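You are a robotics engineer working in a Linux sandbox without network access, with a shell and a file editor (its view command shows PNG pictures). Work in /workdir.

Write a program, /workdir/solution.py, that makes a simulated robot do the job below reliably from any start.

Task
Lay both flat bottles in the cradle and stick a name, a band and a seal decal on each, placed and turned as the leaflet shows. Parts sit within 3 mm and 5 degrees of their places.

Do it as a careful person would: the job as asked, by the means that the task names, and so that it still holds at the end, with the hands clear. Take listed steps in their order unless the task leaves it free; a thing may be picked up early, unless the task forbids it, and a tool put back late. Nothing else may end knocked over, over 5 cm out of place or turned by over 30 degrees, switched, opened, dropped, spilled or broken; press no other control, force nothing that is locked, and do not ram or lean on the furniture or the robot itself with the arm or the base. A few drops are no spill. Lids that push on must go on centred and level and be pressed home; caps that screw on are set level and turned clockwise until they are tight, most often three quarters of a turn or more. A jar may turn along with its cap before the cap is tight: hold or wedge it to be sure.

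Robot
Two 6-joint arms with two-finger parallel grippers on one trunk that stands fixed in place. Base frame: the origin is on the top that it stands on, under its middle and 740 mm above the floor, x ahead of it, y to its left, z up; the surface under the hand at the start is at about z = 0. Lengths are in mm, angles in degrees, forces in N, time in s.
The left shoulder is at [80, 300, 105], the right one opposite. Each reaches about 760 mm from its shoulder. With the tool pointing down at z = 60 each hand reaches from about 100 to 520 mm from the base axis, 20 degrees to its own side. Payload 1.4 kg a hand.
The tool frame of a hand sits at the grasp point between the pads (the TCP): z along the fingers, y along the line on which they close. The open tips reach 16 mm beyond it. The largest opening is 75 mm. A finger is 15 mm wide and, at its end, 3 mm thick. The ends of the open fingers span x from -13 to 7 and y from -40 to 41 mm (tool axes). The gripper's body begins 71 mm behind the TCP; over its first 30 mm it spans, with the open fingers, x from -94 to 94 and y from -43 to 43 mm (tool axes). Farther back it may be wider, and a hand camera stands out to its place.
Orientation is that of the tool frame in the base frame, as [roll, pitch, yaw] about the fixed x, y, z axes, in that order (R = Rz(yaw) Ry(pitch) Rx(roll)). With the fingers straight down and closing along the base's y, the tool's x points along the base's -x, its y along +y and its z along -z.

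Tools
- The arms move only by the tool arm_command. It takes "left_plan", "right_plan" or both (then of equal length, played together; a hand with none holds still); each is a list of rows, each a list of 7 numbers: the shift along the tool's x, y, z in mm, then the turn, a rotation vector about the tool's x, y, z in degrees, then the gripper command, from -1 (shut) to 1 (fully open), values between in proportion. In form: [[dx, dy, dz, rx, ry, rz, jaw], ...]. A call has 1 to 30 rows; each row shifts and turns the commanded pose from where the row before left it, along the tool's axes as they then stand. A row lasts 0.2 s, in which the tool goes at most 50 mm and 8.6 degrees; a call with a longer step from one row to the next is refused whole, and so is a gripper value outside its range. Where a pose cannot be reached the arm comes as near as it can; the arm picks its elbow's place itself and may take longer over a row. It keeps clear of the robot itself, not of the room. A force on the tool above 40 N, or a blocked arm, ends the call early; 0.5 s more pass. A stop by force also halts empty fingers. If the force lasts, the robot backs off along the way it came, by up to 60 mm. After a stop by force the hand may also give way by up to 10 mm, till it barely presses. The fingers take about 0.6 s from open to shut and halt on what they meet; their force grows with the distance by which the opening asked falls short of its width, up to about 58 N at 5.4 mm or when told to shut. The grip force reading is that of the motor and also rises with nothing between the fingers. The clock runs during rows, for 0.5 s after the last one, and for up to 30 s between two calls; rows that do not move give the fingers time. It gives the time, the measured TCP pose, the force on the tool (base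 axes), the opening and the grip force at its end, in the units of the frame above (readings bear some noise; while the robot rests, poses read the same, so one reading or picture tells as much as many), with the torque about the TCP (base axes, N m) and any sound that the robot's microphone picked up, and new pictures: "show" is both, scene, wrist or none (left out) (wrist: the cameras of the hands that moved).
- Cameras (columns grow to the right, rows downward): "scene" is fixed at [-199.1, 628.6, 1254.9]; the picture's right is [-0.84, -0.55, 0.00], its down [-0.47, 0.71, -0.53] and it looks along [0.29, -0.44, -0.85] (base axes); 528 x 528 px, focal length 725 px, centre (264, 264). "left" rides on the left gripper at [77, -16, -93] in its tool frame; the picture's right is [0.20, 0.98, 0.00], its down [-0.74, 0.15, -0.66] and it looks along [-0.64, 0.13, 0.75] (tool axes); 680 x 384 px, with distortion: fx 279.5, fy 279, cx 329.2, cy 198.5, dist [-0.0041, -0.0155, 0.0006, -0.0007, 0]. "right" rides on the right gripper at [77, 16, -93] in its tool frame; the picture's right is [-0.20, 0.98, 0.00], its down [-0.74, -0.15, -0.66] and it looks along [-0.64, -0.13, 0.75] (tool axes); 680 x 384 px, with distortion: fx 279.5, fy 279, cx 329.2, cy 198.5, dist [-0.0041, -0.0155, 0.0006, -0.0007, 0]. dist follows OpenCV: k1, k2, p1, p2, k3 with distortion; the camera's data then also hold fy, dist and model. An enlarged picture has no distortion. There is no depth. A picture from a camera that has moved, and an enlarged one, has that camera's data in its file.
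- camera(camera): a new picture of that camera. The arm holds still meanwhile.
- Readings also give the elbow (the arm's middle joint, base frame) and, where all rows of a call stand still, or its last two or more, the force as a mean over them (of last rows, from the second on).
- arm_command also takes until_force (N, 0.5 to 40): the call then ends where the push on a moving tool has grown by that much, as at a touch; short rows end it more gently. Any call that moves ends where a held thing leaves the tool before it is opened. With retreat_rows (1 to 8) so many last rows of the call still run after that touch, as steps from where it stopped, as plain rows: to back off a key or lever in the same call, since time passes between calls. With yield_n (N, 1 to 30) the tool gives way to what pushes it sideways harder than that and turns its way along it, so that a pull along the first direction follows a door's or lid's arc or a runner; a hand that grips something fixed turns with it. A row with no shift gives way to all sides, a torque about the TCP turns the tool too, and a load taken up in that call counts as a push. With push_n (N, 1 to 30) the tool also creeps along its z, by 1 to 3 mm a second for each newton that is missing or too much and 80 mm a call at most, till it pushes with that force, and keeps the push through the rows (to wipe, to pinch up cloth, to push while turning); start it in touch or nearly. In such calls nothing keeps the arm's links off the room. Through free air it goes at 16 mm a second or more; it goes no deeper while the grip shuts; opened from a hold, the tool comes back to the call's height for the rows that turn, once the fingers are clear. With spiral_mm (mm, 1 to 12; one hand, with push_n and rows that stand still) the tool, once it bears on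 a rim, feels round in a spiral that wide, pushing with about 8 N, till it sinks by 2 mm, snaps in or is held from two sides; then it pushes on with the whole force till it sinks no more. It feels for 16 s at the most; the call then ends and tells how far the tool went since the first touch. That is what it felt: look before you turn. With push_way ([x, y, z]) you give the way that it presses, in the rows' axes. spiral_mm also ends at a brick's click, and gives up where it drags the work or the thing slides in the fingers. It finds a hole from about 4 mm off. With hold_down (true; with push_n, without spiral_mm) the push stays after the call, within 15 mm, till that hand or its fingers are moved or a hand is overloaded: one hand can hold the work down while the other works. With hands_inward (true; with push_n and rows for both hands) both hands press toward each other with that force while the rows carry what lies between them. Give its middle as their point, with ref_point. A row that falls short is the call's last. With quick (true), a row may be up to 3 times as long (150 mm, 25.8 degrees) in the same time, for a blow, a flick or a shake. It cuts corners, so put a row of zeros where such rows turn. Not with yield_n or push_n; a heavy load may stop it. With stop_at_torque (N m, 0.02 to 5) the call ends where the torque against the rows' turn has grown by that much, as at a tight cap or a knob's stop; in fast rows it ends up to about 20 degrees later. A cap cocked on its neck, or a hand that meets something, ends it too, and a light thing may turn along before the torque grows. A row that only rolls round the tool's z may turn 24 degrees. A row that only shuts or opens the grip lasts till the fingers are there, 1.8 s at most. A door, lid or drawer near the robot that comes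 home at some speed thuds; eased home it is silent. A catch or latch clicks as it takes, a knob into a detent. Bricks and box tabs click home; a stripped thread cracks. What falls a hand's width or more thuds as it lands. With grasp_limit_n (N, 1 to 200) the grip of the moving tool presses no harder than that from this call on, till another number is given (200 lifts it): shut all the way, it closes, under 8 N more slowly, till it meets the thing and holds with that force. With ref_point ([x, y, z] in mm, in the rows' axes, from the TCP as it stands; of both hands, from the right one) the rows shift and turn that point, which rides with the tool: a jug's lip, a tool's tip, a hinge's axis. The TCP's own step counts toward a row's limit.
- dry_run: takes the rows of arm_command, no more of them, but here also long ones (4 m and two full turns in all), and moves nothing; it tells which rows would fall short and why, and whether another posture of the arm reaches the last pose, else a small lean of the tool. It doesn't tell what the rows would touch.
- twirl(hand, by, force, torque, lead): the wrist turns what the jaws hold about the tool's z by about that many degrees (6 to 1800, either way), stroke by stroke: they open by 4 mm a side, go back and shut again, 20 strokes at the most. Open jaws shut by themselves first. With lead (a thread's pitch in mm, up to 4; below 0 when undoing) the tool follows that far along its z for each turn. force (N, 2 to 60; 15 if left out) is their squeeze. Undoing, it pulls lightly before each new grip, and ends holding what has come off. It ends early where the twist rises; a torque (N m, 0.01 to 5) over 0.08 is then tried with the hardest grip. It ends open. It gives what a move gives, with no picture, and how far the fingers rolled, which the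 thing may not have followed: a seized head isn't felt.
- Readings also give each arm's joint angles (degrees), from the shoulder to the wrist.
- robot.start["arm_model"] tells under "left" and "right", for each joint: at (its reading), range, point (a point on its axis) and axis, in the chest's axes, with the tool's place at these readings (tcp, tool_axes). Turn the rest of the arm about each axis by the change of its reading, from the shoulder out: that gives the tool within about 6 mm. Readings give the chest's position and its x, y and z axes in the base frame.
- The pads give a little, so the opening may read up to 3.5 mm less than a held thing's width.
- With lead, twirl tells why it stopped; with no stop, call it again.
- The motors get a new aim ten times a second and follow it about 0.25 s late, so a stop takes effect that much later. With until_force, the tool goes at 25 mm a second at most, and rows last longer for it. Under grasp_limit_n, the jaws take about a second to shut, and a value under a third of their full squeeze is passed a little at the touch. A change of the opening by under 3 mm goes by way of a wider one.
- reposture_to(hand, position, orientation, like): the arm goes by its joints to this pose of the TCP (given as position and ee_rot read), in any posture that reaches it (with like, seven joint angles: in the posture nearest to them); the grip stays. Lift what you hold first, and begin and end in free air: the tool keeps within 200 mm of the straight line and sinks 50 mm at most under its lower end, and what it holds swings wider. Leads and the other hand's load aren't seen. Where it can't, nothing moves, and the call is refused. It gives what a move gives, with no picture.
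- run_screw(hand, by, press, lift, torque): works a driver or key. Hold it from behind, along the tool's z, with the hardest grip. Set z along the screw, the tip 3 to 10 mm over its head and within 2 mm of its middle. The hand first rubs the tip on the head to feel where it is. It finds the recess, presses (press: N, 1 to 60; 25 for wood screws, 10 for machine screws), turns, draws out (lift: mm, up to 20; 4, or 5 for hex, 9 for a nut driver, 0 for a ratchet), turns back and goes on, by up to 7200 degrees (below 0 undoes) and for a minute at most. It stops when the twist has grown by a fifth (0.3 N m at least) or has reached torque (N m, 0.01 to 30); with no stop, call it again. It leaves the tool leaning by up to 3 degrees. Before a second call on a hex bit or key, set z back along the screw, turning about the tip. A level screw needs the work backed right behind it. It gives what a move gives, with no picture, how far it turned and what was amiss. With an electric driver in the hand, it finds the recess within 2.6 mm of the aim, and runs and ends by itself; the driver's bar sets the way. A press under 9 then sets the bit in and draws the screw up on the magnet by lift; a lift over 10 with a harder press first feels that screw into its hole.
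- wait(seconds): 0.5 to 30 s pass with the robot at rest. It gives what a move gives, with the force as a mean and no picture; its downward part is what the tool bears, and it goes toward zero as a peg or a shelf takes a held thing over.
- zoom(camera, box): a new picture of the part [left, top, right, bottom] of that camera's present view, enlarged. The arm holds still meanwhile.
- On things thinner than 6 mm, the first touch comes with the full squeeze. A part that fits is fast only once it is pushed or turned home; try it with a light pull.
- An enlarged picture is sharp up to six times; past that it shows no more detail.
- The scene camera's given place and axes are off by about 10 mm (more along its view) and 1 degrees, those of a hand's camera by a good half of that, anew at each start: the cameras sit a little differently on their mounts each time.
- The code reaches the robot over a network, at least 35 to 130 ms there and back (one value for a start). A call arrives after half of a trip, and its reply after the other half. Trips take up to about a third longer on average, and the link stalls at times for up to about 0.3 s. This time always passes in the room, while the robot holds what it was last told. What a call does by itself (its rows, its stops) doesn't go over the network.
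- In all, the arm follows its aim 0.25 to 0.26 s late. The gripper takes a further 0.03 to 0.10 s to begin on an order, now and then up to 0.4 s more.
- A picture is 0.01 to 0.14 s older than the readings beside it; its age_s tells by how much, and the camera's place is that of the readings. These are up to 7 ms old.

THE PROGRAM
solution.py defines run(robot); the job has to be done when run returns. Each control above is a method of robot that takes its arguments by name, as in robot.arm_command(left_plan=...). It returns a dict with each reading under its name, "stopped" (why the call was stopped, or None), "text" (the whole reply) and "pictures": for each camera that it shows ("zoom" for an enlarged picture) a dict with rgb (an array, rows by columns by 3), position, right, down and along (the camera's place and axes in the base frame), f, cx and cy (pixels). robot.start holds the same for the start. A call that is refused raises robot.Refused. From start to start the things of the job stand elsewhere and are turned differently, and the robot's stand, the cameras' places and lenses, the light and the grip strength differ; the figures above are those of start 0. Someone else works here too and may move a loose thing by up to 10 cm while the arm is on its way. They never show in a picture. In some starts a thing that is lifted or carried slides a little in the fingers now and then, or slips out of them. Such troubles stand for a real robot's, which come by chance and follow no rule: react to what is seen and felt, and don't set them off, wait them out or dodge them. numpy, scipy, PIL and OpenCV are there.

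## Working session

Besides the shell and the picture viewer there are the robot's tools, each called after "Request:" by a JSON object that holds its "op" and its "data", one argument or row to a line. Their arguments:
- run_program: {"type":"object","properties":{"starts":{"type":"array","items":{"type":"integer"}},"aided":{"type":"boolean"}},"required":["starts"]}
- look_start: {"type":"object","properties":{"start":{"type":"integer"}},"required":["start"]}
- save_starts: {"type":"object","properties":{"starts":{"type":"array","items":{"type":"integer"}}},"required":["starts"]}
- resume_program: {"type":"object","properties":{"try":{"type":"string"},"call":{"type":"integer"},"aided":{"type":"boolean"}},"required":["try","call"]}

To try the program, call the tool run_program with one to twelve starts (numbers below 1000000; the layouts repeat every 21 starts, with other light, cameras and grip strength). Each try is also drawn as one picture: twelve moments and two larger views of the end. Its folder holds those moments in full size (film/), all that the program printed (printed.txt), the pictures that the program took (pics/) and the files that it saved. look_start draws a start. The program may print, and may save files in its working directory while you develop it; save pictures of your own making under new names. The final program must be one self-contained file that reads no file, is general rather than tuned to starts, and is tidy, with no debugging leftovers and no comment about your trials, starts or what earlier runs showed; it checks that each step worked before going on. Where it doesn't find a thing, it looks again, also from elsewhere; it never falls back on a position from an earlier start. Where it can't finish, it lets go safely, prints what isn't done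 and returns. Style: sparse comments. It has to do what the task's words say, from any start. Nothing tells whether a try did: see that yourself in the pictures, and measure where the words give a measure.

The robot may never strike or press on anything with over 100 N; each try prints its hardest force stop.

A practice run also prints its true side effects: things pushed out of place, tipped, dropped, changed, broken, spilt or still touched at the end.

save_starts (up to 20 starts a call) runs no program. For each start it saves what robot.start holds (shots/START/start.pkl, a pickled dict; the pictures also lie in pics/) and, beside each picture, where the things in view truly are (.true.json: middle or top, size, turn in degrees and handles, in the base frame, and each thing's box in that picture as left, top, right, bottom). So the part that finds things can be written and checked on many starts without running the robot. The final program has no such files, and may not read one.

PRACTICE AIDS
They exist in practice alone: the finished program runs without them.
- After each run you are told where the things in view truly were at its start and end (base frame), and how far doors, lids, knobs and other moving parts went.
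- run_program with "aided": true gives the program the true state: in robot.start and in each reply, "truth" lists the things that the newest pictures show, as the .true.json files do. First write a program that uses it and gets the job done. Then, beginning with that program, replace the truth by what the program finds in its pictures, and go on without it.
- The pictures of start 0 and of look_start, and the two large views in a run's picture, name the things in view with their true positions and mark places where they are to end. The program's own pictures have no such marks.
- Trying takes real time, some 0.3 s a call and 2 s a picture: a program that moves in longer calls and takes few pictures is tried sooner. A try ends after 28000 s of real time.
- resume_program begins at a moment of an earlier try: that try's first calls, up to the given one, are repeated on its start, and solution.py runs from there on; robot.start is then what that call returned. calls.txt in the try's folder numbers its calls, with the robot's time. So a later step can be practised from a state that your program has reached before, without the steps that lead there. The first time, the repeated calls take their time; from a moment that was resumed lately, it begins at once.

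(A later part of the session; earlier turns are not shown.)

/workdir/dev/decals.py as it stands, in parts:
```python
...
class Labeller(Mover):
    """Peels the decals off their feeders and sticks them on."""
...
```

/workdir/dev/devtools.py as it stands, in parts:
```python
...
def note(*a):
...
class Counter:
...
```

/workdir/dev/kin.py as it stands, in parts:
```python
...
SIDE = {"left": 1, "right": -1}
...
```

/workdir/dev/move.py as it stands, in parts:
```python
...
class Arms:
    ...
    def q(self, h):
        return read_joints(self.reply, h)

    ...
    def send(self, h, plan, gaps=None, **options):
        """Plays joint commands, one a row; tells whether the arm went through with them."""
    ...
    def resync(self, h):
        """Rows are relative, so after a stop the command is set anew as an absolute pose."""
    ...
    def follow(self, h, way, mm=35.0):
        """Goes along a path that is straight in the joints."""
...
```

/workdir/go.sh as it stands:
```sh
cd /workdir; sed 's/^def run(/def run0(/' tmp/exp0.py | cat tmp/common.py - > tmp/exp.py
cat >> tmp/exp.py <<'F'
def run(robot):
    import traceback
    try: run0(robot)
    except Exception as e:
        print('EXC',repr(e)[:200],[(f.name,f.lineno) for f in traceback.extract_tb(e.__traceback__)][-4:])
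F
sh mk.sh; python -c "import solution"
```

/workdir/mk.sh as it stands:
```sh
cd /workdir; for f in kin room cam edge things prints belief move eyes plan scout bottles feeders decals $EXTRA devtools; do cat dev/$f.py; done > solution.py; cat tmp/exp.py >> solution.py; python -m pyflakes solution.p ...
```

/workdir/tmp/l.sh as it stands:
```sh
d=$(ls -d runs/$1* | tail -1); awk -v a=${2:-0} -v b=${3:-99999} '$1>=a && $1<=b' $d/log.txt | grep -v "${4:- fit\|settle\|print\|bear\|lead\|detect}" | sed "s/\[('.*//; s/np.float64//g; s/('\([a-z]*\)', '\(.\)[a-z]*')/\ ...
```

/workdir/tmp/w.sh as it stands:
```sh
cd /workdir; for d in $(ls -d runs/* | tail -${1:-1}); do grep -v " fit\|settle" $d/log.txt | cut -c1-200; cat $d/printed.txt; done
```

Request:
{"op": "resume_program", "data": {
  "try": "063_start11",
  "call": 554,
  "aided": true
}}

```text
start 11: the program ran to its end; ended at 992 s after 4 calls; force stops 0; side effects: dc name is still touched; picture: runs/070_start11/film.png
truly, at the start (base frame, mm): flat red bottle middle [135.0, 467.0, 17.0], turned -93.0 degrees; band decal middle [240.0, 317.0, 75.0], turned 17.0 degrees; name decal middle [257.0, 280.0, 75.0], turned -73.0 degrees; blue seal decal middle [265.0, 235.0, 75.0], turned 17.0 degrees; flat red bottle middle [297.0, -353.0, 17.0], turned -57.0 degrees; band decal middle [163.0, -134.0, 75.0], turned -9.0 degrees; name decal middle [163.0, -175.0, 75.0], turned -99.0 degrees; green seal decal middle [149.0, -219.0, 75.0], turned -9.0 degrees; decal feeder middle [289.0, 286.0, 38.0], turned -73.0 degrees; name decal carton middle [560.0, -290.0, 35.0], turned -87.0 degrees; decal feeder middle [194.0, -183.0, 38.0], turned -99.0 degrees; seal decal carton middle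 [550.0, -465.0, 35.0], turned -95.0 degrees; decal squeegee middle [315.0, 40.0, 30.0], turned -90.0 degrees; leaflet middle [488.0, 77.0, 133.0], turned -86.0 degrees
truly, at the end (base frame, mm): flat red bottle middle [167.0, 108.0, 43.0], turned -90.0 degrees; band decal middle [273.0, 331.0, 75.0], turned -1.0 degrees; name decal middle [147.0, 109.0, 60.0], turned -90.0 degrees; blue seal decal middle [272.0, 245.0, 75.0], turned -1.0 degrees; flat red bottle middle [167.0, -28.0, 43.0], turned -90.0 degrees; name decal middle [155.0, -28.0, 69.0], turned -91.0 degrees; decal squeegee middle [315.0, 40.0, 30.0], turned -90.0 degrees; decal feeder middle [288.0, -245.0, 38.0], turned -128.0 degrees; leaflet middle [488.0, 77.0, 133.0], turned -86.0 degrees; decal feeder middle [311.0, 287.0, 38.0], turned -91.0 degrees; name decal carton middle [560.0, -290.0, 35.0], turned -87.0 degrees
```

Request:
{"op": "resume_program", "data": {
  "try": "063_start11",
  "call": 554,
  "aided": true
}}

```text
start 11: the program ran to its end; ended at 994 s after 5 calls; force stops 0; side effects: dc name is still touched; picture: runs/071_start11/film.png
truly, at the start (base frame, mm): flat red bottle middle [135.0, 467.0, 17.0], turned -93.0 degrees; band decal middle [240.0, 317.0, 75.0], turned 17.0 degrees; name decal middle [257.0, 280.0, 75.0], turned -73.0 degrees; blue seal decal middle [265.0, 235.0, 75.0], turned 17.0 degrees; flat red bottle middle [297.0, -353.0, 17.0], turned -57.0 degrees; band decal middle [163.0, -134.0, 75.0], turned -9.0 degrees; name decal middle [163.0, -175.0, 75.0], turned -99.0 degrees; green seal decal middle [149.0, -219.0, 75.0], turned -9.0 degrees; decal feeder middle [289.0, 286.0, 38.0], turned -73.0 degrees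; name decal carton middle [560.0, -290.0, 35.0], turned -87.0 degrees; decal feeder middle [194.0, -183.0, 38.0], turned -99.0 degrees; seal decal carton middle [550.0, -465.0, 35.0], turned -95.0 degrees; decal squeegee middle [315.0, 40.0, 30.0], turned -90.0 degrees; leaflet middle [488.0, 77.0, 133.0], turned -86.0 degrees
truly, at the end (base frame, mm): flat red bottle middle [167.0, 108.0, 43.0], turned -90.0 degrees; band decal middle [273.0, 331.0, 75.0], turned -1.0 degrees; name decal middle [147.0, 109.0, 60.0], turned -90.0 degrees; blue seal decal middle [272.0, 245.0, 75.0], turned -1.0 degrees; flat red bottle middle [167.0, -28.0, 43.0], turned -90.0 degrees; name decal middle [152.0, -28.0, 69.0], turned -90.0 degrees; decal squeegee middle [315.0, 40.0, 30.0], turned -90.0 degrees; decal feeder middle [288.0, -245.0, 38.0], turned -128.0 degrees; leaflet middle [488.0, 77.0, 133.0], turned -86.0 degrees; decal feeder middle [311.0, 287.0, 38.0], turned -91.0 degrees; name decal carton middle [560.0, -290.0, 35.0], turned -87.0 degrees
```

Request:
{"op": "resume_program", "data": {
  "try": "063_start11",
  "call": 554,
  "aided": true
}}

```text
start 11: the program ran to its end; ended at 995 s after 9 calls; force stops 0; side effects: dc name is still touched; picture: runs/072_start11/film.png
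truly, at the start (base frame, mm): flat red bottle middle [135.0, 467.0, 17.0], turned -93.0 degrees; band decal middle [240.0, 317.0, 75.0], turned 17.0 degrees; name decal middle [257.0, 280.0, 75.0], turned -73.0 degrees; blue seal decal middle [265.0, 235.0, 75.0], turned 17.0 degrees; flat red bottle middle [297.0, -353.0, 17.0], turned -57.0 degrees; band decal middle [163.0, -134.0, 75.0], turned -9.0 degrees; name decal middle [163.0, -175.0, 75.0], turned -99.0 degrees; green seal decal middle [149.0, -219.0, 75.0], turned -9.0 degrees; decal feeder middle [289.0, 286.0, 38.0], turned -73.0 degrees; name decal carton middle [560.0, -290.0, 35.0], turned -87.0 degrees; decal feeder middle [194.0, -183.0, 38.0], turned -99.0 degrees; seal decal carton middle [550.0, -465.0, 35.0], turned -95.0 degrees; decal squeegee middle [315.0, 40.0, 30.0], turned -90.0 degrees; leaflet middle [488.0, 77.0, 133.0], turned -86.0 degrees
truly, at the end (base frame, mm): flat red bottle middle [167.0, 108.0, 43.0], turned -90.0 degrees; band decal middle [273.0, 331.0, 75.0], turned -1.0 degrees; name decal middle [147.0, 109.0, 60.0], turned -90.0 degrees; blue seal decal middle [272.0, 245.0, 75.0], turned -1.0 degrees; flat red bottle middle [167.0, -28.0, 43.0], turned -90.0 degrees; name decal middle [151.0, -28.0, 71.0], turned -90.0 degrees; decal squeegee middle [315.0, 40.0, 30.0], turned -90.0 degrees; decal feeder middle [288.0, -245.0, 38.0], turned -128.0 degrees; leaflet middle [488.0, 77.0, 133.0], turned -86.0 degrees; decal feeder middle [311.0, 287.0, 38.0], turned -91.0 degrees; name decal carton middle [560.0, -290.0, 35.0], turned -87.0 degrees
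```

```bash
sh /workdir/tmp/w.sh 5
```

```text
554 VARIANT 1
556 side open None gap 10.1 tip [-3.4  0.  10.9] seen 0.72 [ 9.95  4.31 -2.16] 5.3
554 VARIANT 2
555   bear [-0.3, -1.4, 3.9] [-0.5  0.1 -1.4 -0.1  0.2  0.1]
556 side bear ([153, -28, 69], -90.0, 0) gap 0.0 tip [-4.9 -0.3  9.7] seen 0.93 [ 2.14 -0.57 -0.15] -0.3
558 side open ([151, -28, 67], -90.0, 0) gap 3.8 tip [-7.2 -0.3  7.4] seen 0.94 [ 2.19 -0.42 -0.34] -0.3
554 VARIANT 3
556 side weak ([153, -28, 69], -90.0, 2) gap 0.0 tip [-4.5 -0.3 10.5] seen 0.93 [ 2.16 -0.45 -0.22] 0.2
556 41.4
558 side open ([155, -28, 69], -91.0, 14) gap 3.8 tip [-4.   0.  10.7] seen 0.86 [ 6.85  0.29 -1.31] 4.8
554 VARIANT 4
555   bear [-0.1, -2.1, 6.2] [-1.8 -0.1 -2.2 -0.   0.4  0.1]
557 side eased ([153, -28, 69], -90.0, 0) gap 0.0 tip [-5.  -0.4 10.2] seen 0.94 [ 2.1  -0.11 -0.35] -0.3
559 side open ([152, -28, 69], -90.0, 0) gap 3.8 tip [-5.1 -0.3 10.2] seen 0.95 [ 1.82 -0.13 -0.44] -0.3
554 VARIANT 5
556 side g ([153, -28, 69], -90.0, 2) gap 0.0 tip [-4.5 -0.3 10.5] seen 0.93 [ 2.16 -0.46 -0.22] 0.2
556 41.4
558 side g ([153, -28, 69], -90.0, 2) gap 0.0 tip [-4.5 -0.3 10.5] seen 0.93 [ 2.17 -0.52 -0.22] 0.2
558 40.8
560 side g ([153, -28, 69], -90.0, 2) gap 0.0 tip [-4.5 -0.1 10.5] seen 0.93 [ 2.25 -0.48 -0.29] 0.3
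560 40.9
562 side g ([151, -28, 71], -90.0, 14) gap 2.1 tip [-4.4 -0.  10.5] seen 0.93 [ 1.57 -0.85 -0.75] 4.4
562 0.4
563 side open ([151, -28, 71], -90.0, 14) gap 2.1 tip [-4.4 -0.  10.5] seen 0.93 [ 1.57 -0.86 -0.69] 4.5
```

```bash
cd /workdir; for r in 061_start11 061_start3 061_start4 061_start8; do sh tmp/l.sh $r 0 9999 "zzz" | grep "measure\|let go" | grep -B1 -A1 "let go" | grep measure | cut -c1-110; echo; done
```

```text
368 measure r name-l 0.9 [-0.27 0.45 -0.08] 0.0 true ([6.0, 1.0], 0, 69.0, 0) 
372 measure r name-l 0.86 [ 0.13 0.45 -0.37] -0.2 true ([1.0, 1.0], 0, 60.0, 0) 
549 measure r name-r 0.91 [0.64 0.27 0.09] 0.9 true ([6.0, 0.0], 0, 69.0, 2) 
553 measure r name-r 0.36 [-3.51 0.16 -0.2 ] 2.1 true ([12.0, -1.0], 0, 62.0, 3) 
608 measure l band-l 0.83 [0.64 0.39 0.24] 0.8 true ([4.0, 0.0], 0, 67.0, 5) 
612 measure r band-l 0.48 [0.72 0.33 0.27] 0.1 true ([1.0, 0.0], 0, 60.0, 0) 
685 measure r band-r 0.93 [ 0.55 0.42 -0.23] 0.6 true ([4.0, 1.0], 0, 66.0, 0) 
689 measure r band-r 0.94 [ 0.54 0.4 -0.33] 0.7 true ([1.0, 1.0], 0, 60.0, 0) 
760 measure r seal-l 0.94 [ 0.4 -0.5 -0.18] 0.1 true ([2.0, -1.0], 0, 65.0, 0) 
764 measure r seal-l 0.95 [ 0.42 -1.07 -0.12] 0.3 true ([1.0, -1.0], 0, 60.0, 0) 
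841 measure r seal-r 0.95 [ 0.93 -0.16 -0.92] 2.2 true ([3.0, 0.0], -1, 66.0, 3) 
845 measure r seal-r 0.94 [ 1.79 -0.9 0.94] 4.7 true ([2.0, 0.0], 1, 64.0, 11) 

516 measure r name-l 0.92 [5.15 3.35 0.05] 1.2 true ([11.0, 3.0], -1, 70.0, 2) 
520 measure r name-l 0.92 [ 8.25 3.36 -0.05] 0.6 true ([5.0, 3.0], -1, 60.0, 0) 
581 measure l name-r 0.94 [ 0.27 0. -0.37] -0.0 true ([7.0, 0.0], 0, 70.0, 0) 
585 measure l name-r 0.93 [ 0.54 -0. -0.41] 0.1 true ([1.0, 0.0], 0, 60.0, 0) 
766 measure r band-l 0.92 [-2.92 5. 0.03] 1.4 true ([0.0, 2.0], 0, 67.0, 3) 
770 measure r band-l 0.92 [-2.83 4.93 0.03] 1.6 true ([-3.0, 2.0], 0, 62.0, 4) 
937 measure r band-r 0.92 [-0.61 1.33 0.07] -0.2 true ([3.0, 1.0], 0, 67.0, 0) 
941 measure r band-r 0.92 [-0.53 1.28 0.11] 0.0 true ([-1.0, 1.0], 0, 60.0, 0) 
1956 measure r seal-l 0.97 [ 0.66 -0.21 -0.12] 0.8 true ([2.0, 0.0], 0, 65.0, 0) 
1960 measure r seal-l 0.97 [ 0.7 -0.13 -0.14] 0.8 true ([1.0, 0.0], 0, 60.0, 0) 

244 measure r name-l 0.94 [1.01 0.37 0.21] -0.2 true ([5.0, 0.0], 0, 69.0, 0) 
248 measure r name-l 0.94 [1.06 0.35 0.33] -0.2 true ([1.0, 0.0], 0, 60.0, 0) 
318 measure l name-r 0.94 [ 0.98 -0.11 -0.03] -0.3 true ([7.0, 0.0], 0, 69.0, 0) 
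322 measure l name-r 0.93 [ 1.08 -0.08 -0.02] -0.2 true ([2.0, 0.0], 0, 60.0, 0) 
387 measure r band-l 0.83 [ 0.6 -0.25 -0.06] 0.9 true ([3.0, 0.0], 0, 66.0, 0) 
391 measure r band-l 0.85 [ 0.53 -0.2 -0.01] 0.5 true ([1.0, 0.0], 0, 61.0, 1) 
461 measure r band-r 0.89 [0.19 0.72 0.2 ] 1.0 true ([3.0, 1.0], 0, 66.0, 1) 
465 measure r band-r 0.9 [0.14 0.72 0.08] 0.9 true ([0.0, 1.0], 0, 61.0, 1) 
551 measure r seal-l 0.99 [-0.13 0.01 -0.09] 1.1 true ([2.0, 1.0], 0, 65.0, 3) 
555 measure r seal-l 0.99 [-0.01 -0.03 -0.12] 0.6 true ([0.0, 1.0], 0, 61.0, 1) 
653 measure r seal-r 0.98 [ 0.49 -0.51 -0.09] 2.2 true ([3.0, -1.0], 0, 66.0, 8) 
657 measure r seal-r 0.98 [ 0.72 -0.65 -0.08] 1.2 true ([1.0, 0.0], 0, 61.0, 2) 

334 measure r name-l 0.96 [0.93 0.75 0.13] -0.2 true ([6.0, 1.0], 0, 69.0, 0) 
338 measure r name-l 0.96 [ 0.81 0.77 -0.19] -0.2 true ([1.0, 0.0], 0, 60.0, 0) 
420 measure l name-r 0.89 [ 0.71 0.01 -0.07] 0.2 true ([6.0, 0.0], 0, 69.0, 0) 
424 measure l name-r 0.93 [ 0.88 0.04 -0.06] -0.1 true ([1.0, 0.0], 0, 60.0, 0) 
490 measure r band-l 0.9 [-0.28 -0.44 -0.18] 0.9 true ([3.0, -1.0], 0, 66.0, 0) 
494 measure r band-l 0.24 [0. 0. 0.] 0.0 true ([5.0, 25.0], 73, 63.0, 6) 
540 measure r band-r 0.81 [-0.22 -0.13 0.03] 3.3 true ([7.0, 0.0], 0, 69.0, 14) 
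544 measure r band-r 0.93 [ 0.2 0.23 -0.02] 0.2 true ([0.0, 0.0], 0, 61.0, 1) 
617 measure r seal-l 0.97 [-0.5 -0.13 0.54] -0.2 true ([2.0, -3.0], 1, 65.0, 1) 
621 measure r seal-l 0.97 [-0.54 0.1 0.57] 0.2 true ([0.0, -3.0], 1, 60.0, 0) 
692 measure r seal-r 0.82 [-0.59 0.26 0.02] 1.1 true ([4.0, 1.0], 0, 66.0, 0) 
696 measure r seal-r 0.88 [ 2.65 -0.29 -2.69] 1.3 true ([3.0, 1.0], -3, 61.0, 6) 
```

```bash
cd /workdir; sh tmp/l.sh 061_start3 366 530 " fit\|print\|detect\|bear" | cut -c1-150; sh tmp/l.sh 061_start3 611 775 " fit\|print\|detect\|bear\|settle" | cut -c1-150
```

```text
366 CHECKPOINT feeders 366 t 561.7
369 seat error left [1.59 0.02 0. 0.02]
372 measure r name-l 0.93 [0.34 0.42 0.16] 1.0 true None 
372 name-l 5.86 Pinch(hand='left', flip=0, skew=0, pick=50, lay=65)
381 settle 4 [ 0.8 1.3 2.5 1.4 -0.9 2. ]
387 settle 4 [-3.1 -4.6 -0.9 0.3 0.6 0.6]
396 settle 7 [-0.3 0.8 0.2 1. 0.2 1. ]
402 settle 4 [-1.7 -0.8 -0.3 1.1 0.1 1.1]
404 stand [-6.61 10.32] 12.15025963133114
406 measure l name-l 0.16 [0. 0. 0.] 0.0 true None 
407 lookout 54.42574395541208
414 settle 3 [-1.7 -2.3 -0. 1.4 -0. 1. ]
419 settle 3 [-1.8 -0.2 -0.3 1.3 -0.4 0.6]
427 settle 6 [-0.4 -0.2 0.2 1.1 0.5 0.9]
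429 measure r name-l 0.91 [4.59 1.38 0.86] 0.6 true ([10.0, 1.0], 0, 70.0, 2) 
429 now [ 4.6 1.81 2.33 -0.7 -0.62 -0.54] aim [0. 0. 0. 0. 0. 0.]
437 settle 6 [-3. -0.4 -0.8 0.9 -0.3 0.7]
439 measure r name-l 0.94 [ 6.51 2.5 -0.08] 1.5 true ([12.0, 2.0], -1, 70.0, 4) 
439 now [ 5.73 3.15 3.17 -0.26 -0.52 -1.51] aim [ 0.01 0.43 0. 0. 0. -1.39]
447 settle 6 [-2.1 -4.1 -0.4 0.8 0.6 0.2]
449 measure r name-l 0.91 [ 5.05 2.47 -0.24] 1.1 true ([11.0, 2.0], -1, 70.0, 2) 
449 now [ 4.18 3.01 2.2 -0.49 -0.48 -1.64] aim [-0.78 0.65 0. 0. 0. -1.43]
457 settle 6 [-1.2 -2.9 1.2 1.2 -0.4 0. ]
459 measure r name-l 0.93 [ 6.13 2.53 -0.3 ] 0.3 true ([12.0, 3.0], -1, 69.0, 1) 
459 now [ 5.07 3.21 1.8 -0.23 -0.46 -1.52] aim [-0.87 0.54 0. 0. 0. -1.39]
467 settle 6 [-3. -2.3 0.6 0.9 0.3 1. ]
469 measure r name-l 0.93 [ 4.14 2.61 -0.73] 0.3 true ([10.0, 3.0], -1, 69.0, 0) 
469 now [ 3.14 3.35 1.67 -0.61 -0.18 -1.39] aim [-1.06 0.68 0. 0. 0. -1.22]
477 settle 6 [-1.8 -1.6 0.2 1.5 -0.3 0.8]
479 measure r name-l 0.93 [ 4.96 2.16 -0.46] 1.1 true ([11.0, 2.0], -1, 70.0, 3) 
479 now [ 3.71 2.84 2.48 -0.63 -0.42 -1.06] aim [-1.01 0.72 0. 0. 0. -0.66]
487 settle 6 [-2.7 -1.1 -1.8 1.4 -0.3 0.5]
489 measure r name-l 0.92 [4.87 2.37 0.01] 1.3 true ([10.0, 3.0], -1, 70.0, 2) 
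489 now [ 3.88 2.97 2.55 -0.4 -0.45 -0.85] aim [-1.26 0.67 0. 0. 0. -0.59]
494 settle 3 [-0.6 -0. -0. 1.1 0.4 0.6]
496 measure r name-l 0.93 [ 4.03 1.15 -0.57] 0.4 true ([9.0, 1.0], -1, 69.0, 0) 
496 now [ 3.12 1.76 1.6 -0.8 -0.37 -1.15] aim [-0.99 0.6 0. 0. 0. -0.85]
504 settle 6 [-1.6 -1.2 -1.1 1.3 -0.1 0.9]
506 measure r name-l 0.93 [ 3.35 2.63 -0.25] 0.5 true ([9.0, 3.0], -1, 70.0, 1) 
506 now [ 2.29 3.43 1.93 -0.38 0.22 -0.85] aim [-0.92 0.6 0. 0. 0. -0.58]
514 settle 6 [-1.2 1.3 -0.2 1.9 -0.5 0.9]
516 measure r name-l 0.92 [5.15 3.35 0.05] 1.2 true ([11.0, 3.0], -1, 70.0, 2) 
516 let go [-6.47 13.36] 6.2 20 10 [-11.12 11.19] [[-12.2, 9.2], [-15.1, 5.6], [-17.1, 1.5], [-24.0, 1.1]]
520 measure r name-l 0.92 [ 8.25 3.36 -0.05] 0.6 true ([5.0, 3.0], -1, 60.0, 0) 
525 measure r name-l 0.95 [ 8.34 3.27 -0.14] 1.0 true ([5.0, 3.0], -1, 60.0, 0) 
525 dab right [ 0. 0. -1.] [-1. 0.02 0. ]
611 seat error left [ 1.74 0.51 0. -0.22]
614 measure r band-l 0.51 [0.42 0.17 0.16] 1.0 true None 
617 measure r band-l 0.91 [0.16 0.23 0.1 ] 1.0 true None 
617 band-l 0.16 Pinch(hand='left', flip=0, skew=0, pick=50, lay=50)
651 stand [-1.66 7.7 ] 6.960776677602592
653 measure l band-l 0.16 [0. 0. 0.] 0.0 true None 
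654 lookout 24.26090904399887
676 measure r band-l 0.92 [-2.55 1.51 -2.06] 1.1 true ([-1.0, -1.0], -2, 67.0, 4) 
676 now [-2.73 4.24 0.16 0.47 -0.28 -0.69] aim [0. 0. 0. 0. 0. 0.]
686 measure r band-l 0.92 [-2.74 4.38 -0.39] 1.2 true ([0.0, 2.0], -1, 67.0, 3) 
686 now [-3.28 6.92 0.57 0.37 -0.33 0.99] aim [-0.27 2.73 0. 0. 0. 1.36]
696 measure r band-l 0.91 [-3.01 4.56 -0.33] 1.1 true ([-1.0, 2.0], 0, 67.0, 3) 
696 now [-3.3 7.2 0.54 0.35 -0.07 1.04] aim [-0.56 2.54 0. 0. 0. 1.38]
706 measure r band-l 0.92 [-2.65 3.85 -0.44] 1.5 true ([0.0, 1.0], -1, 67.0, 6) 
706 now [-2.93 6.72 0.99 0.35 -0.16 1.04] aim [-0.31 2.64 0. 0. 0. 1.37]
716 measure r band-l 0.92 [-2.57 4.24 -0.44] 1.4 true ([-1.0, 2.0], -1, 67.0, 1) 
716 now [-2.99 6.8 0.86 0.53 -0.16 0.93] aim [-0.3 2.87 0. 0. 0. 1.48]
726 measure r band-l 0.92 [-2.43 4.08 -0.38] 0.8 true ([0.0, 1.0], 0, 66.0, 1) 
726 now [-2.87 6.39 0.29 0.32 -0.12 0.95] aim [-0.44 2.55 0. 0. 0. 1.37]
736 measure r band-l 0.91 [-1.98 4.14 -0.55] 1.6 true ([0.0, 1.0], -1, 67.0, 4) 
736 now [-2.35 6.44 1.34 0.45 -0.34 0.75] aim [-0.46 2.31 0. 0. 0. 1.34]
746 measure r band-l 0.92 [-1.9 3.84 -0.56] 1.4 true ([0.0, 1.0], -1, 67.0, 6) 
746 now [-2.38 5.79 1.43 0.47 -0.3 0.7 ] aim [-0.39 2.29 0. 0. 0. 1.3 ]
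756 measure r band-l 0.92 [-2.52 3.18 -0.55] 1.2 true ([0.0, 0.0], -1, 67.0, 4) 
756 now [-3.07 5.12 0.7 0.62 -0.13 0.81] aim [-0.5 1.94 0. 0. 0. 1.25]
766 measure r band-l 0.92 [-2.92 5. 0.03] 1.4 true ([0.0, 2.0], 0, 67.0, 3) 
766 let go [-4.9 6.78] 7.4 30 9 [-8.35 3.88] [[-8.8, 2.2], [-8.8, 2.1], [-8.9, 2.1], [-18.7, 1.6]]
770 measure r band-l 0.92 [-2.83 4.93 0.03] 1.6 true ([-3.0, 2.0], 0, 62.0, 4) 
774 measure r band-l 0.9 [-2.93 2.5 1.03] 1.0 true ([-3.0, 2.0], 0, 62.0, 4) 
774 dab right [-0.26 0.01 -0.97] [0.02 1. 0. ]
```

```bash
cd /workdir; cat > tmp/exp0.py <<'E'
def run(robot):
    J=Labeller(Counter(robot))
    for h in SIDE:
        J.follow(h,[J.cmd[h],np.array([J.cmd[h][0],-12,93,83,90,0])]); J.resync(h)
        for q0 in (np.array([0,-12,93,80,90,0.]),np.array([-15,15,90,30,70,30.])):
            J.follow(h,[J.cmd[h],q0]); out=[]
            for s,r in ((1,0.4),(-1,0.4),(1,1.5),(-1,1.5)):
                a=J.cmd[h]; n=int(6/r); J.send(h,[a+s*6*k/n for k in range(1,n+1)]+[a+s*6]); out.append(J.cmd[h]-J.q(h))
            note(h,'slow',(out[0]-out[1])/2,'droop',(out[0]+out[1])/2,'fast',(out[2]-out[3])/2)
        qs=[];a=J.q(h)
        for k in range(16):
            J.send(h,[J.cmd[h]-0.12]*2); qs.append(a-J.q(h))
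        for j in range(6): note(h,j,np.array(qs)[:,j])
E
sh go.sh
```

```text
(no output)
```

Request:
{"op": "run_program", "data": {
  "starts": [3,4,8,11,1,7],
  "aided": true
}}

```text
start 3: the program ran to its end; ended at 87 s after 58 calls; force stops 0; side effects: none; picture: runs/073_start3/film.png
truly, at the start (base frame, mm): flat red bottle middle [280.0, 294.0, 17.0], turned -98.0 degrees; band decal middle [129.0, 201.0, 75.0], turned 9.0 degrees; name decal middle [142.0, 161.0, 75.0], turned -81.0 degrees; blue seal decal middle [143.0, 116.0, 75.0], turned 9.0 degrees; flat red bottle middle [299.0, -386.0, 17.0], turned -103.0 degrees; band decal middle [274.0, -153.0, 75.0], turned -24.0 degrees; name decal middle [263.0, -193.0, 75.0], turned -114.0 degrees; green seal decal middle [239.0, -231.0, 75.0], turned -24.0 degrees; decal feeder middle [291.0, -209.0, 38.0], turned -114.0 degrees; name decal carton middle [560.0, -390.0, 35.0], turned -87.0 degrees; decal feeder middle [174.0, 163.0, 38.0], turned -81.0 degrees; decal squeegee middle [315.0, -60.0, 30.0], turned -90.0 degrees; leaflet middle [502.0, -46.0, 133.0], turned -86.0 degrees; seal decal carton middle [550.0, -565.0, 35.0], turned -95.0 degrees
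truly, at the end (base frame, mm): flat red bottle middle [280.0, 294.0, 17.0], turned -98.0 degrees; band decal middle [129.0, 201.0, 75.0], turned 9.0 degrees; name decal middle [142.0, 161.0, 75.0], turned -81.0 degrees; blue seal decal middle [143.0, 116.0, 75.0], turned 9.0 degrees; flat red bottle middle [299.0, -386.0, 17.0], turned -103.0 degrees; band decal middle [274.0, -153.0, 75.0], turned -24.0 degrees; name decal middle [263.0, -193.0, 75.0], turned -114.0 degrees; green seal decal middle [239.0, -231.0, 75.0], turned -24.0 degrees; name decal carton middle [560.0, -390.0, 35.0], turned -87.0 degrees; seal decal carton middle [550.0, -565.0, 35.0], turned -95.0 degrees; decal feeder middle [291.0, -209.0, 38.0], turned -114.0 degrees; leaflet middle [502.0, -46.0, 133.0], turned -86.0 degrees; decal squeegee middle [315.0, -60.0, 30.0], turned -90.0 degrees; decal feeder middle [174.0, 163.0, 38.0], turned -81.0 degrees

start 4: the program ran to its end; ended at 87 s after 58 calls; force stops 0; side effects: none; picture: runs/073_start4/film.png
truly, at the start (base frame, mm): flat red bottle middle [314.0, 345.0, 17.0], turned -78.0 degrees; band decal middle [194.0, 223.0, 75.0], turned -4.0 degrees; name decal middle [197.0, 182.0, 75.0], turned -94.0 degrees; blue seal decal middle [187.0, 138.0, 75.0], turned -4.0 degrees; flat red bottle middle [270.0, -455.0, 17.0], turned -71.0 degrees; band decal middle [266.0, -183.0, 75.0], turned -7.0 degrees; name decal middle [267.0, -225.0, 75.0], turned -97.0 degrees; green seal decal middle [255.0, -269.0, 75.0], turned -7.0 degrees; decal feeder middle [299.0, -232.0, 38.0], turned -97.0 degrees; name decal carton middle [560.0, -390.0, 35.0], turned -87.0 degrees; decal feeder middle [229.0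, 176.0, 38.0], turned -94.0 degrees; leaflet middle [512.0, -58.0, 133.0], turned -87.0 degrees; decal squeegee middle [315.0, -60.0, 30.0], turned -90.0 degrees; seal decal carton middle [550.0, -565.0, 35.0], turned -95.0 degrees
truly, at the end (base frame, mm): flat red bottle middle [314.0, 345.0, 17.0], turned -78.0 degrees; band decal middle [194.0, 223.0, 75.0], turned -4.0 degrees; name decal middle [197.0, 182.0, 75.0], turned -94.0 degrees; blue seal decal middle [187.0, 138.0, 75.0], turned -4.0 degrees; flat red bottle middle [270.0, -455.0, 17.0], turned -71.0 degrees; band decal middle [266.0, -183.0, 75.0], turned -7.0 degrees; name decal middle [267.0, -225.0, 75.0], turned -97.0 degrees; green seal decal middle [255.0, -269.0, 75.0], turned -7.0 degrees; name decal carton middle [560.0, -390.0, 35.0], turned -87.0 degrees; seal decal carton middle [550.0, -565.0, 35.0], turned -95.0 degrees; decal feeder middle [299.0, -232.0, 38.0], turned -97.0 degrees; leaflet middle [512.0, -58.0, 133.0], turned -87.0 degrees; decal feeder middle [229.0, 176.0, 38.0], turned -94.0 degrees; decal squeegee middle [315.0, -60.0, 30.0], turned -90.0 degrees

start 8: the program ran to its end; ended at 90 s after 58 calls; force stops 0; side effects: none; picture: runs/073_start8/film.png
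truly, at the start (base frame, mm): flat red bottle middle [241.0, 347.0, 17.0], turned -65.0 degrees; band decal middle [231.0, 229.0, 75.0], turned 11.0 degrees; name decal middle [244.0, 190.0, 75.0], turned -79.0 degrees; blue seal decal middle [246.0, 145.0, 75.0], turned 11.0 degrees; flat red bottle middle [356.0, -270.0, 17.0], turned -64.0 degrees; band decal middle [117.0, -165.0, 75.0], turned 1.0 degrees; name decal middle [123.0, -206.0, 75.0], turned -89.0 degrees; green seal decal middle [118.0, -251.0, 75.0], turned 1.0 degrees; decal feeder middle [277.0, 193.0, 38.0], turned -79.0 degrees; name decal carton middle [560.0, -290.0, 35.0], turned -87.0 degrees; seal decal carton middle [550.0, -465.0, 35.0], turned -95.0 degrees; decal feeder middle [156.0, -208.0, 38.0], turned -89.0 degrees; decal squeegee middle [315.0, 40.0, 30.0], turned -90.0 degrees; leaflet middle [448.0, 37.0, 133.0], turned -89.0 degrees
truly, at the end (base frame, mm): flat red bottle middle [241.0, 347.0, 17.0], turned -65.0 degrees; band decal middle [231.0, 229.0, 75.0], turned 11.0 degrees; name decal middle [244.0, 190.0, 75.0], turned -79.0 degrees; blue seal decal middle [246.0, 145.0, 75.0], turned 11.0 degrees; flat red bottle middle [356.0, -270.0, 17.0], turned -64.0 degrees; band decal middle [117.0, -165.0, 75.0], turned 1.0 degrees; name decal middle [123.0, -206.0, 75.0], turned -89.0 degrees; green seal decal middle [118.0, -251.0, 75.0], turned 1.0 degrees; name decal carton middle [560.0, -290.0, 35.0], turned -87.0 degrees; seal decal carton middle [550.0, -465.0, 35.0], turned -95.0 degrees; decal feeder middle [277.0, 193.0, 38.0], turned -79.0 degrees; leaflet middle [448.0, 37.0, 133.0], turned -89.0 degrees; decal squeegee middle [315.0, 40.0, 30.0],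 turned -90.0 degrees; decal feeder middle [156.0, -208.0, 38.0], turned -89.0 degrees

start 11: the program ran to its end; ended at 87 s after 58 calls; force stops 0; side effects: none; picture: runs/073_start11/film.png
truly, at the start (base frame, mm): flat red bottle middle [135.0, 467.0, 17.0], turned -93.0 degrees; band decal middle [240.0, 317.0, 75.0], turned 17.0 degrees; name decal middle [257.0, 280.0, 75.0], turned -73.0 degrees; blue seal decal middle [265.0, 235.0, 75.0], turned 17.0 degrees; flat red bottle middle [297.0, -353.0, 17.0], turned -57.0 degrees; band decal middle [163.0, -134.0, 75.0], turned -9.0 degrees; name decal middle [163.0, -175.0, 75.0], turned -99.0 degrees; green seal decal middle [149.0, -219.0, 75.0], turned -9.0 degrees; decal feeder middle [289.0, 286.0, 38.0], turned -73.0 degrees; name decal carton middle [560.0, -290.0, 35.0], turned -87.0 degrees; decal feeder middle [194.0, -183.0, 38.0], turned -99.0 degrees; seal decal carton middle [550.0, -465.0, 35.0], turned -95.0 degrees; decal squeegee middle [315.0, 40.0, 30.0], turned -90.0 degrees; leaflet middle [488.0, 77.0, 133.0], turned -86.0 degrees
truly, at the end (base frame, mm): flat red bottle middle [135.0, 467.0, 17.0], turned -93.0 degrees; band decal middle [240.0, 317.0, 75.0], turned 17.0 degrees; name decal middle [257.0, 280.0, 75.0], turned -73.0 degrees; blue seal decal middle [265.0, 235.0, 75.0], turned 17.0 degrees; flat red bottle middle [297.0, -353.0, 17.0], turned -57.0 degrees; band decal middle [163.0, -134.0, 75.0], turned -9.0 degrees; name decal middle [163.0, -175.0, 75.0], turned -99.0 degrees; green seal decal middle [149.0, -219.0, 75.0], turned -9.0 degrees; name decal carton middle [561.0, -290.0, 35.0], turned -87.0 degrees; seal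 decal carton middle [550.0, -465.0, 35.0], turned -95.0 degrees; decal feeder middle [289.0, 286.0, 38.0], turned -73.0 degrees; leaflet middle [549.0, 63.0, 133.0], turned -90.0 degrees; decal feeder middle [194.0, -183.0, 38.0], turned -99.0 degrees; decal squeegee middle [315.0, 40.0, 30.0], turned -90.0 degrees

start 1: the program ran to its end; ended at 91 s after 58 calls; force stops 0; side effects: none; picture: runs/073_start1/film.png
truly, at the start (base frame, mm): flat red bottle middle [241.0, 342.0, 17.0], turned -62.0 degrees; band decal middle [232.0, 172.0, 75.0], turned 37.0 degrees; name decal middle [261.0, 143.0, 75.0], turned -53.0 degrees; blue seal decal middle [283.0, 103.0, 75.0], turned 37.0 degrees; flat red bottle middle [241.0, -416.0, 17.0], turned -57.0 degrees; name decal middle [287.0, -233.0, 75.0], turned -104.0 degrees; green seal decal middle [270.0, -275.0, 75.0], turned -14.0 degrees; decal feeder middle [318.0, -244.0, 38.0], turned -104.0 degrees; decal feeder middle [289.0, 160.0, 38.0], turned -53.0 degrees; name decal carton middle [560.0, -340.0, 35.0], turned -87.0 degrees; leaflet middle [496.0, 77.0, 133.0], turned -97.0 degrees; seal decal carton middle [550.0, -515.0, 35.0], turned -95.0 degrees; decal squeegee middle [315.0, -10.0, 30.0], turned -90.0 degrees
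truly, at the end (base frame, mm): flat red bottle middle [241.0, 342.0, 17.0], turned -62.0 degrees; band decal middle [232.0, 172.0, 75.0], turned 37.0 degrees; name decal middle [261.0, 143.0, 75.0], turned -53.0 degrees; blue seal decal middle [283.0, 103.0, 75.0], turned 37.0 degrees; flat red bottle middle [241.0, -416.0, 17.0], turned -57.0 degrees; name decal middle [287.0, -233.0, 75.0], turned -104.0 degrees; green seal decal middle [270.0, -275.0, 75.0], turned -14.0 degrees; name decal carton middle [560.0, -340.0, 35.0], turned -87.0 degrees; seal decal carton middle [550.0, -515.0, 35.0], turned -95.0 degrees; decal feeder middle [318.0, -244.0, 38.0], turned -104.0 degrees; leaflet middle [498.0, 57.0, 133.0], turned -98.0 degrees; decal feeder middle [289.0, 160.0, 38.0], turned -53.0 degrees; decal squeegee middle [315.0, -10.0, 30.0], turned -90.0 degrees

start 7: the program ran to its end; ended at 88 s after 58 calls; force stops 1, the hardest at 40 N; side effects: none; picture: runs/073_start7/film.png
truly, at the start (base frame, mm): flat red bottle middle [345.0, 309.0, 17.0], turned -59.0 degrees; band decal middle [83.0, 162.0, 75.0], turned 35.0 degrees; name decal middle [112.0, 132.0, 75.0], turned -55.0 degrees; blue seal decal middle [133.0, 92.0, 75.0], turned 35.0 degrees; flat red bottle middle [247.0, -464.0, 17.0], turned -61.0 degrees; band decal middle [207.0, -276.0, 75.0], turned 37.0 degrees; name decal middle [237.0, -305.0, 75.0], turned -53.0 degrees; green seal decal middle [259.0, -344.0, 75.0], turned 37.0 degrees; decal feeder middle [264.0, -287.0, 38.0], turned -53.0 degrees; name decal carton middle [560.0, -390.0, 35.0], turned -87.0 degrees; decal squeegee middle [315.0, -60.0, 30.0], turned -90.0 degrees; decal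 feeder middle [140.0, 148.0, 38.0], turned -55.0 degrees; leaflet middle [485.0, -1.0, 133.0], turned -97.0 degrees; seal decal carton middle [550.0, -565.0, 35.0], turned -95.0 degrees
truly, at the end (base frame, mm): flat red bottle middle [345.0, 309.0, 17.0], turned -59.0 degrees; band decal middle [83.0, 162.0, 75.0], turned 35.0 degrees; name decal middle [112.0, 132.0, 75.0], turned -55.0 degrees; blue seal decal middle [133.0, 92.0, 75.0], turned 35.0 degrees; flat red bottle middle [247.0, -464.0, 17.0], turned -61.0 degrees; band decal middle [207.0, -276.0, 75.0], turned 37.0 degrees; name decal middle [237.0, -305.0, 75.0], turned -53.0 degrees; green seal decal middle [259.0, -344.0, 75.0], turned 37.0 degrees; name decal carton middle [560.0, -390.0, 35.0], turned -87.0 degrees; seal decal carton middle [550.0, -565.0, 35.0], turned -95.0 degrees; decal feeder middle [264.0, -287.0, 38.0], turned -53.0 degrees; leaflet middle [485.0, -1.0, 133.0], turned -97.0 degrees; decal squeegee middle [315.0, -60.0, 30.0], turned -90.0 degrees
```

```bash
cd /workdir; for d in $(ls -d runs/* | tail -6); do echo $d; grep slow $d/log.txt; done; grep -v slow runs/073_start3/log.txt;  grep -v slow runs/073_start4/log.txt | head -6
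```

```text
runs/073_start1
8 left slow [0.35 0.28 0.57 0.55 0.78 0.29] droop [-0.04  0.09 -0.24  0.15 -0.01  0.01] fast [0.52 0.44 0.47 0.7  0.74 0.63]
13 left slow [0.52 1.08 0.68 0.57 0.55 0.26] droop [ 0.29  0.    0.16  0.27  0.05 -0.12] fast [0.5  0.99 0.49 0.56 0.7  0.5 ]
37 right slow [0.3  0.65 0.25 0.73 0.48 0.42] droop [ 0.1   0.05  0.04 -0.11  0.13  0.17] fast [0.14 0.28 0.68 0.58 0.41 0.28]
42 right slow [0.15 0.82 0.37 0.62 0.43 0.33] droop [ 0.03 -0.3  -0.1  -0.19 -0.04  0.05] fast [0.23 0.78 0.31 0.8  0.53 0.3 ]
runs/073_start11
8 left slow [0.25 0.42 0.56 0.78 0.54 0.25] droop [ 0.05  0.09 -0.32  0.1   0.06  0.05] fast [0.36 0.41 0.63 0.65 0.55 0.28]
13 left slow [ 1.91  3.04  2.42  3.21  2.02 -0.43] droop [ 1.6   3.26  2.06  2.96  2.31 -0.85] fast [0.35 0.76 0.69 0.65 0.25 0.22]
37 right slow [0.27 0.42 0.48 0.44 0.57 0.21] droop [-0.01 -0.14  0.06 -0.13  0.11  0.14] fast [0.11 0.56 0.42 0.52 0.46 0.21]
42 right slow [0.26 0.91 0.37 0.55 0.51 0.35] droop [-0.06 -0.15 -0.11 -0.26 -0.09 -0.05] fast [0.26 0.9  0.38 0.66 0.41 0.18]
runs/073_start3
8 left slow [0.3  0.41 0.43 0.6  0.7  0.45] droop [ 0.2  -0.12 -0.01  0.11  0.12  0.2 ] fast [0.36 0.49 0.41 0.77 0.71 0.5 ]
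13 left slow [0.24 0.86 0.59 0.6  0.51 0.5 ] droop [ 0.16  0.07 -0.4   0.2   0.21  0.12] fast [0.33 0.8  0.5  0.41 0.63 0.4 ]
37 right slow [0.33 0.39 0.71 0.42 0.48 0.34] droop [ 0.04 -0.12 -0.09 -0.02 -0.01  0.07] fast [0.2  0.33 0.67 0.41 0.51 0.44]
42 right slow [0.63 1.6  1.33 1.46 0.05 0.55] droop [ 0.36  0.7   0.55  0.72 -0.4   0.04] fast [0.57 1.6  1.01 1.48 0.25 0.39]
runs/073_start4
8 left slow [0.41 0.43 0.34 0.57 0.63 0.62] droop [ 0.11  0.2  -0.25  0.14  0.    0.13] fast [0.12 0.43 0.37 0.53 0.47 0.34]
13 left slow [0.35 0.87 0.32 0.68 0.74 0.33] droop [-0.03 -0.13 -0.07 -0.12 -0.02 -0.14] fast [0.16 0.83 0.23 0.55 0.51 0.3 ]
37 right slow [0.22 0.55 0.5  0.72 0.41 0.39] droop [-0.13 -0.03 -0.12 -0.09  0.   -0.05] fast [0.41 0.58 0.57 0.54 0.84 0.78]
42 right slow [0.19 0.77 0.63 0.63 0.42 0.41] droop [ 0.01  0.07 -0.33  0.16 -0.05 -0.05] fast [ 0.27  0.91 -0.02  0.81  0.66  0.2 ]
runs/073_start7
8 left slow [0.21 0.39 0.42 0.68 0.48 0.32] droop [-0.09 -0.1   0.13 -0.1  -0.01  0.03] fast [0.56 0.41 0.82 0.41 0.77 0.75]
13 left slow [0.38 0.85 0.45 0.33 0.65 0.52] droop [ 0.08 -0.03  0.04 -0.03  0.01 -0.07] fast [0.34 0.99 0.35 0.54 0.49 0.55]
37 right slow [0.21 0.47 0.63 0.42 0.43 0.55] droop [ 0.03 -0.07 -0.14 -0.02 -0.05  0.04] fast [0.28 0.75 0.04 0.8  0.54 0.34]
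42 right slow [0.69 1.42 1.18 1.02 0.4  0.52] droop [ 0.4   0.54  0.68  0.7  -0.1   0.17] fast [0.18 0.5  0.38 0.45 0.24 0.14]
runs/073_start8
8 left slow [0.27 0.73 0.35 0.67 0.58 0.31] droop [-0.05 -0.1  -0.13 -0.13  0.04  0.09] fast [0.25 0.45 0.44 0.66 0.65 0.52]
13 left slow [0.29 0.91 0.57 0.63 0.55 0.21] droop [ 0.02 -0.17 -0.01 -0.    0.05  0.02] fast [0.25 0.85 0.45 0.69 0.54 0.32]
37 right slow [0.44 0.4  0.6  0.48 0.79 0.53] droop [-0.14 -0.18 -0.01 -0.18 -0.1   0.01] fast [0.19 0.51 0.47 0.6  0.53 0.24]
42 right slow [0.27 0.81 0.39 0.51 0.6  0.31] droop [ 0.06 -0.1  -0.19 -0.01  0.14 -0.07] fast [0.27 0.74 0.58 0.43 0.66 0.4 ]
29 left 0 [0.24 0.53 0.52 0.66 0.95 1.02 1.14 1.31 1.38 1.43 1.56 1.67 1.67 2.06 2.14 2.29]
29 left 1 [-0.03 -0.03  0.3   0.3   0.4   0.42  0.6   0.64  0.63  0.92  0.88  1.09  1.39  1.4   1.39  1.61]
29 left 2 [0.32 0.48 0.59 0.9  0.89 1.16 1.4  1.46 1.66 1.79 1.86 1.82 1.89 1.9  2.47 2.42]
29 left 3 [0.11 0.14 0.54 0.51 0.93 0.9  1.25 1.23 1.15 1.44 1.39 1.4  1.55 1.54 1.5  1.8 ]
29 left 4 [0.28 0.49 0.47 0.53 0.85 0.86 1.14 1.2  1.29 1.46 1.57 1.53 1.56 1.99 2.05 2.3 ]
29 left 5 [0.2  0.39 0.42 0.6  0.71 1.03 1.08 1.17 1.39 1.48 1.59 1.91 1.89 2.1  2.11 2.15]
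58 right 0 [0.18 0.39 0.32 0.32 0.41 0.5  0.61 0.7  1.02 1.03 1.01 1.23 1.31 1.42 1.58 1.88]
58 right 1 [0.05 0.02 0.45 0.49 0.51 0.63 0.61 0.72 0.82 1.1  1.3  1.39 1.41 1.62 1.64 1.71]
58 right 2 [0.3  0.4  0.45 0.63 0.64 0.71 0.92 1.12 1.12 1.16 1.33 1.4  1.38 1.76 1.78 1.8 ]
58 right 3 [0.1  0.06 0.56 0.58 0.55 1.28 1.2  1.18 1.37 1.45 2.27 2.26 2.25 2.23 2.29 2.31]
58 right 4 [0.35 0.68 0.7  0.78 0.78 0.81 0.97 0.93 1.52 1.5  1.43 1.65 1.66 1.78 1.74 2.33]
58 right 5 [0.05 0.15 0.16 0.45 0.44 0.47 0.85 0.83 0.94 0.98 0.92 1.27 1.27 1.56 1.56 1.68]
29 left 0 [0.08 0.09 0.23 0.21 0.4  0.47 0.51 0.6  0.81 0.99 1.   1.13 1.21 1.58 1.62 1.71]
29 left 1 [0.2  0.2  0.61 0.77 0.83 0.87 0.99 1.18 1.23 1.47 1.69 1.92 1.91 1.87 2.   2.3 ]
29 left 2 [0.01 0.12 0.16 0.28 0.28 0.32 0.41 0.44 0.59 0.87 0.83 0.79 0.95 1.08 1.49 1.51]
29 left 3 [0.28 0.3  0.6  0.53 0.76 0.75 0.96 1.06 1.03 1.64 1.71 2.29 2.25 2.16 2.21 2.28]
29 left 4 [0.27 0.31 0.43 0.38 0.9  0.88 0.92 0.91 1.07 1.13 1.11 1.14 1.18 1.77 1.74 1.78]
29 left 5 [0.17 0.29 0.52 0.5  0.59 0.57 0.61 0.67 1.17 1.21 1.54 1.54 1.7  1.7  1.93 2.12]
```

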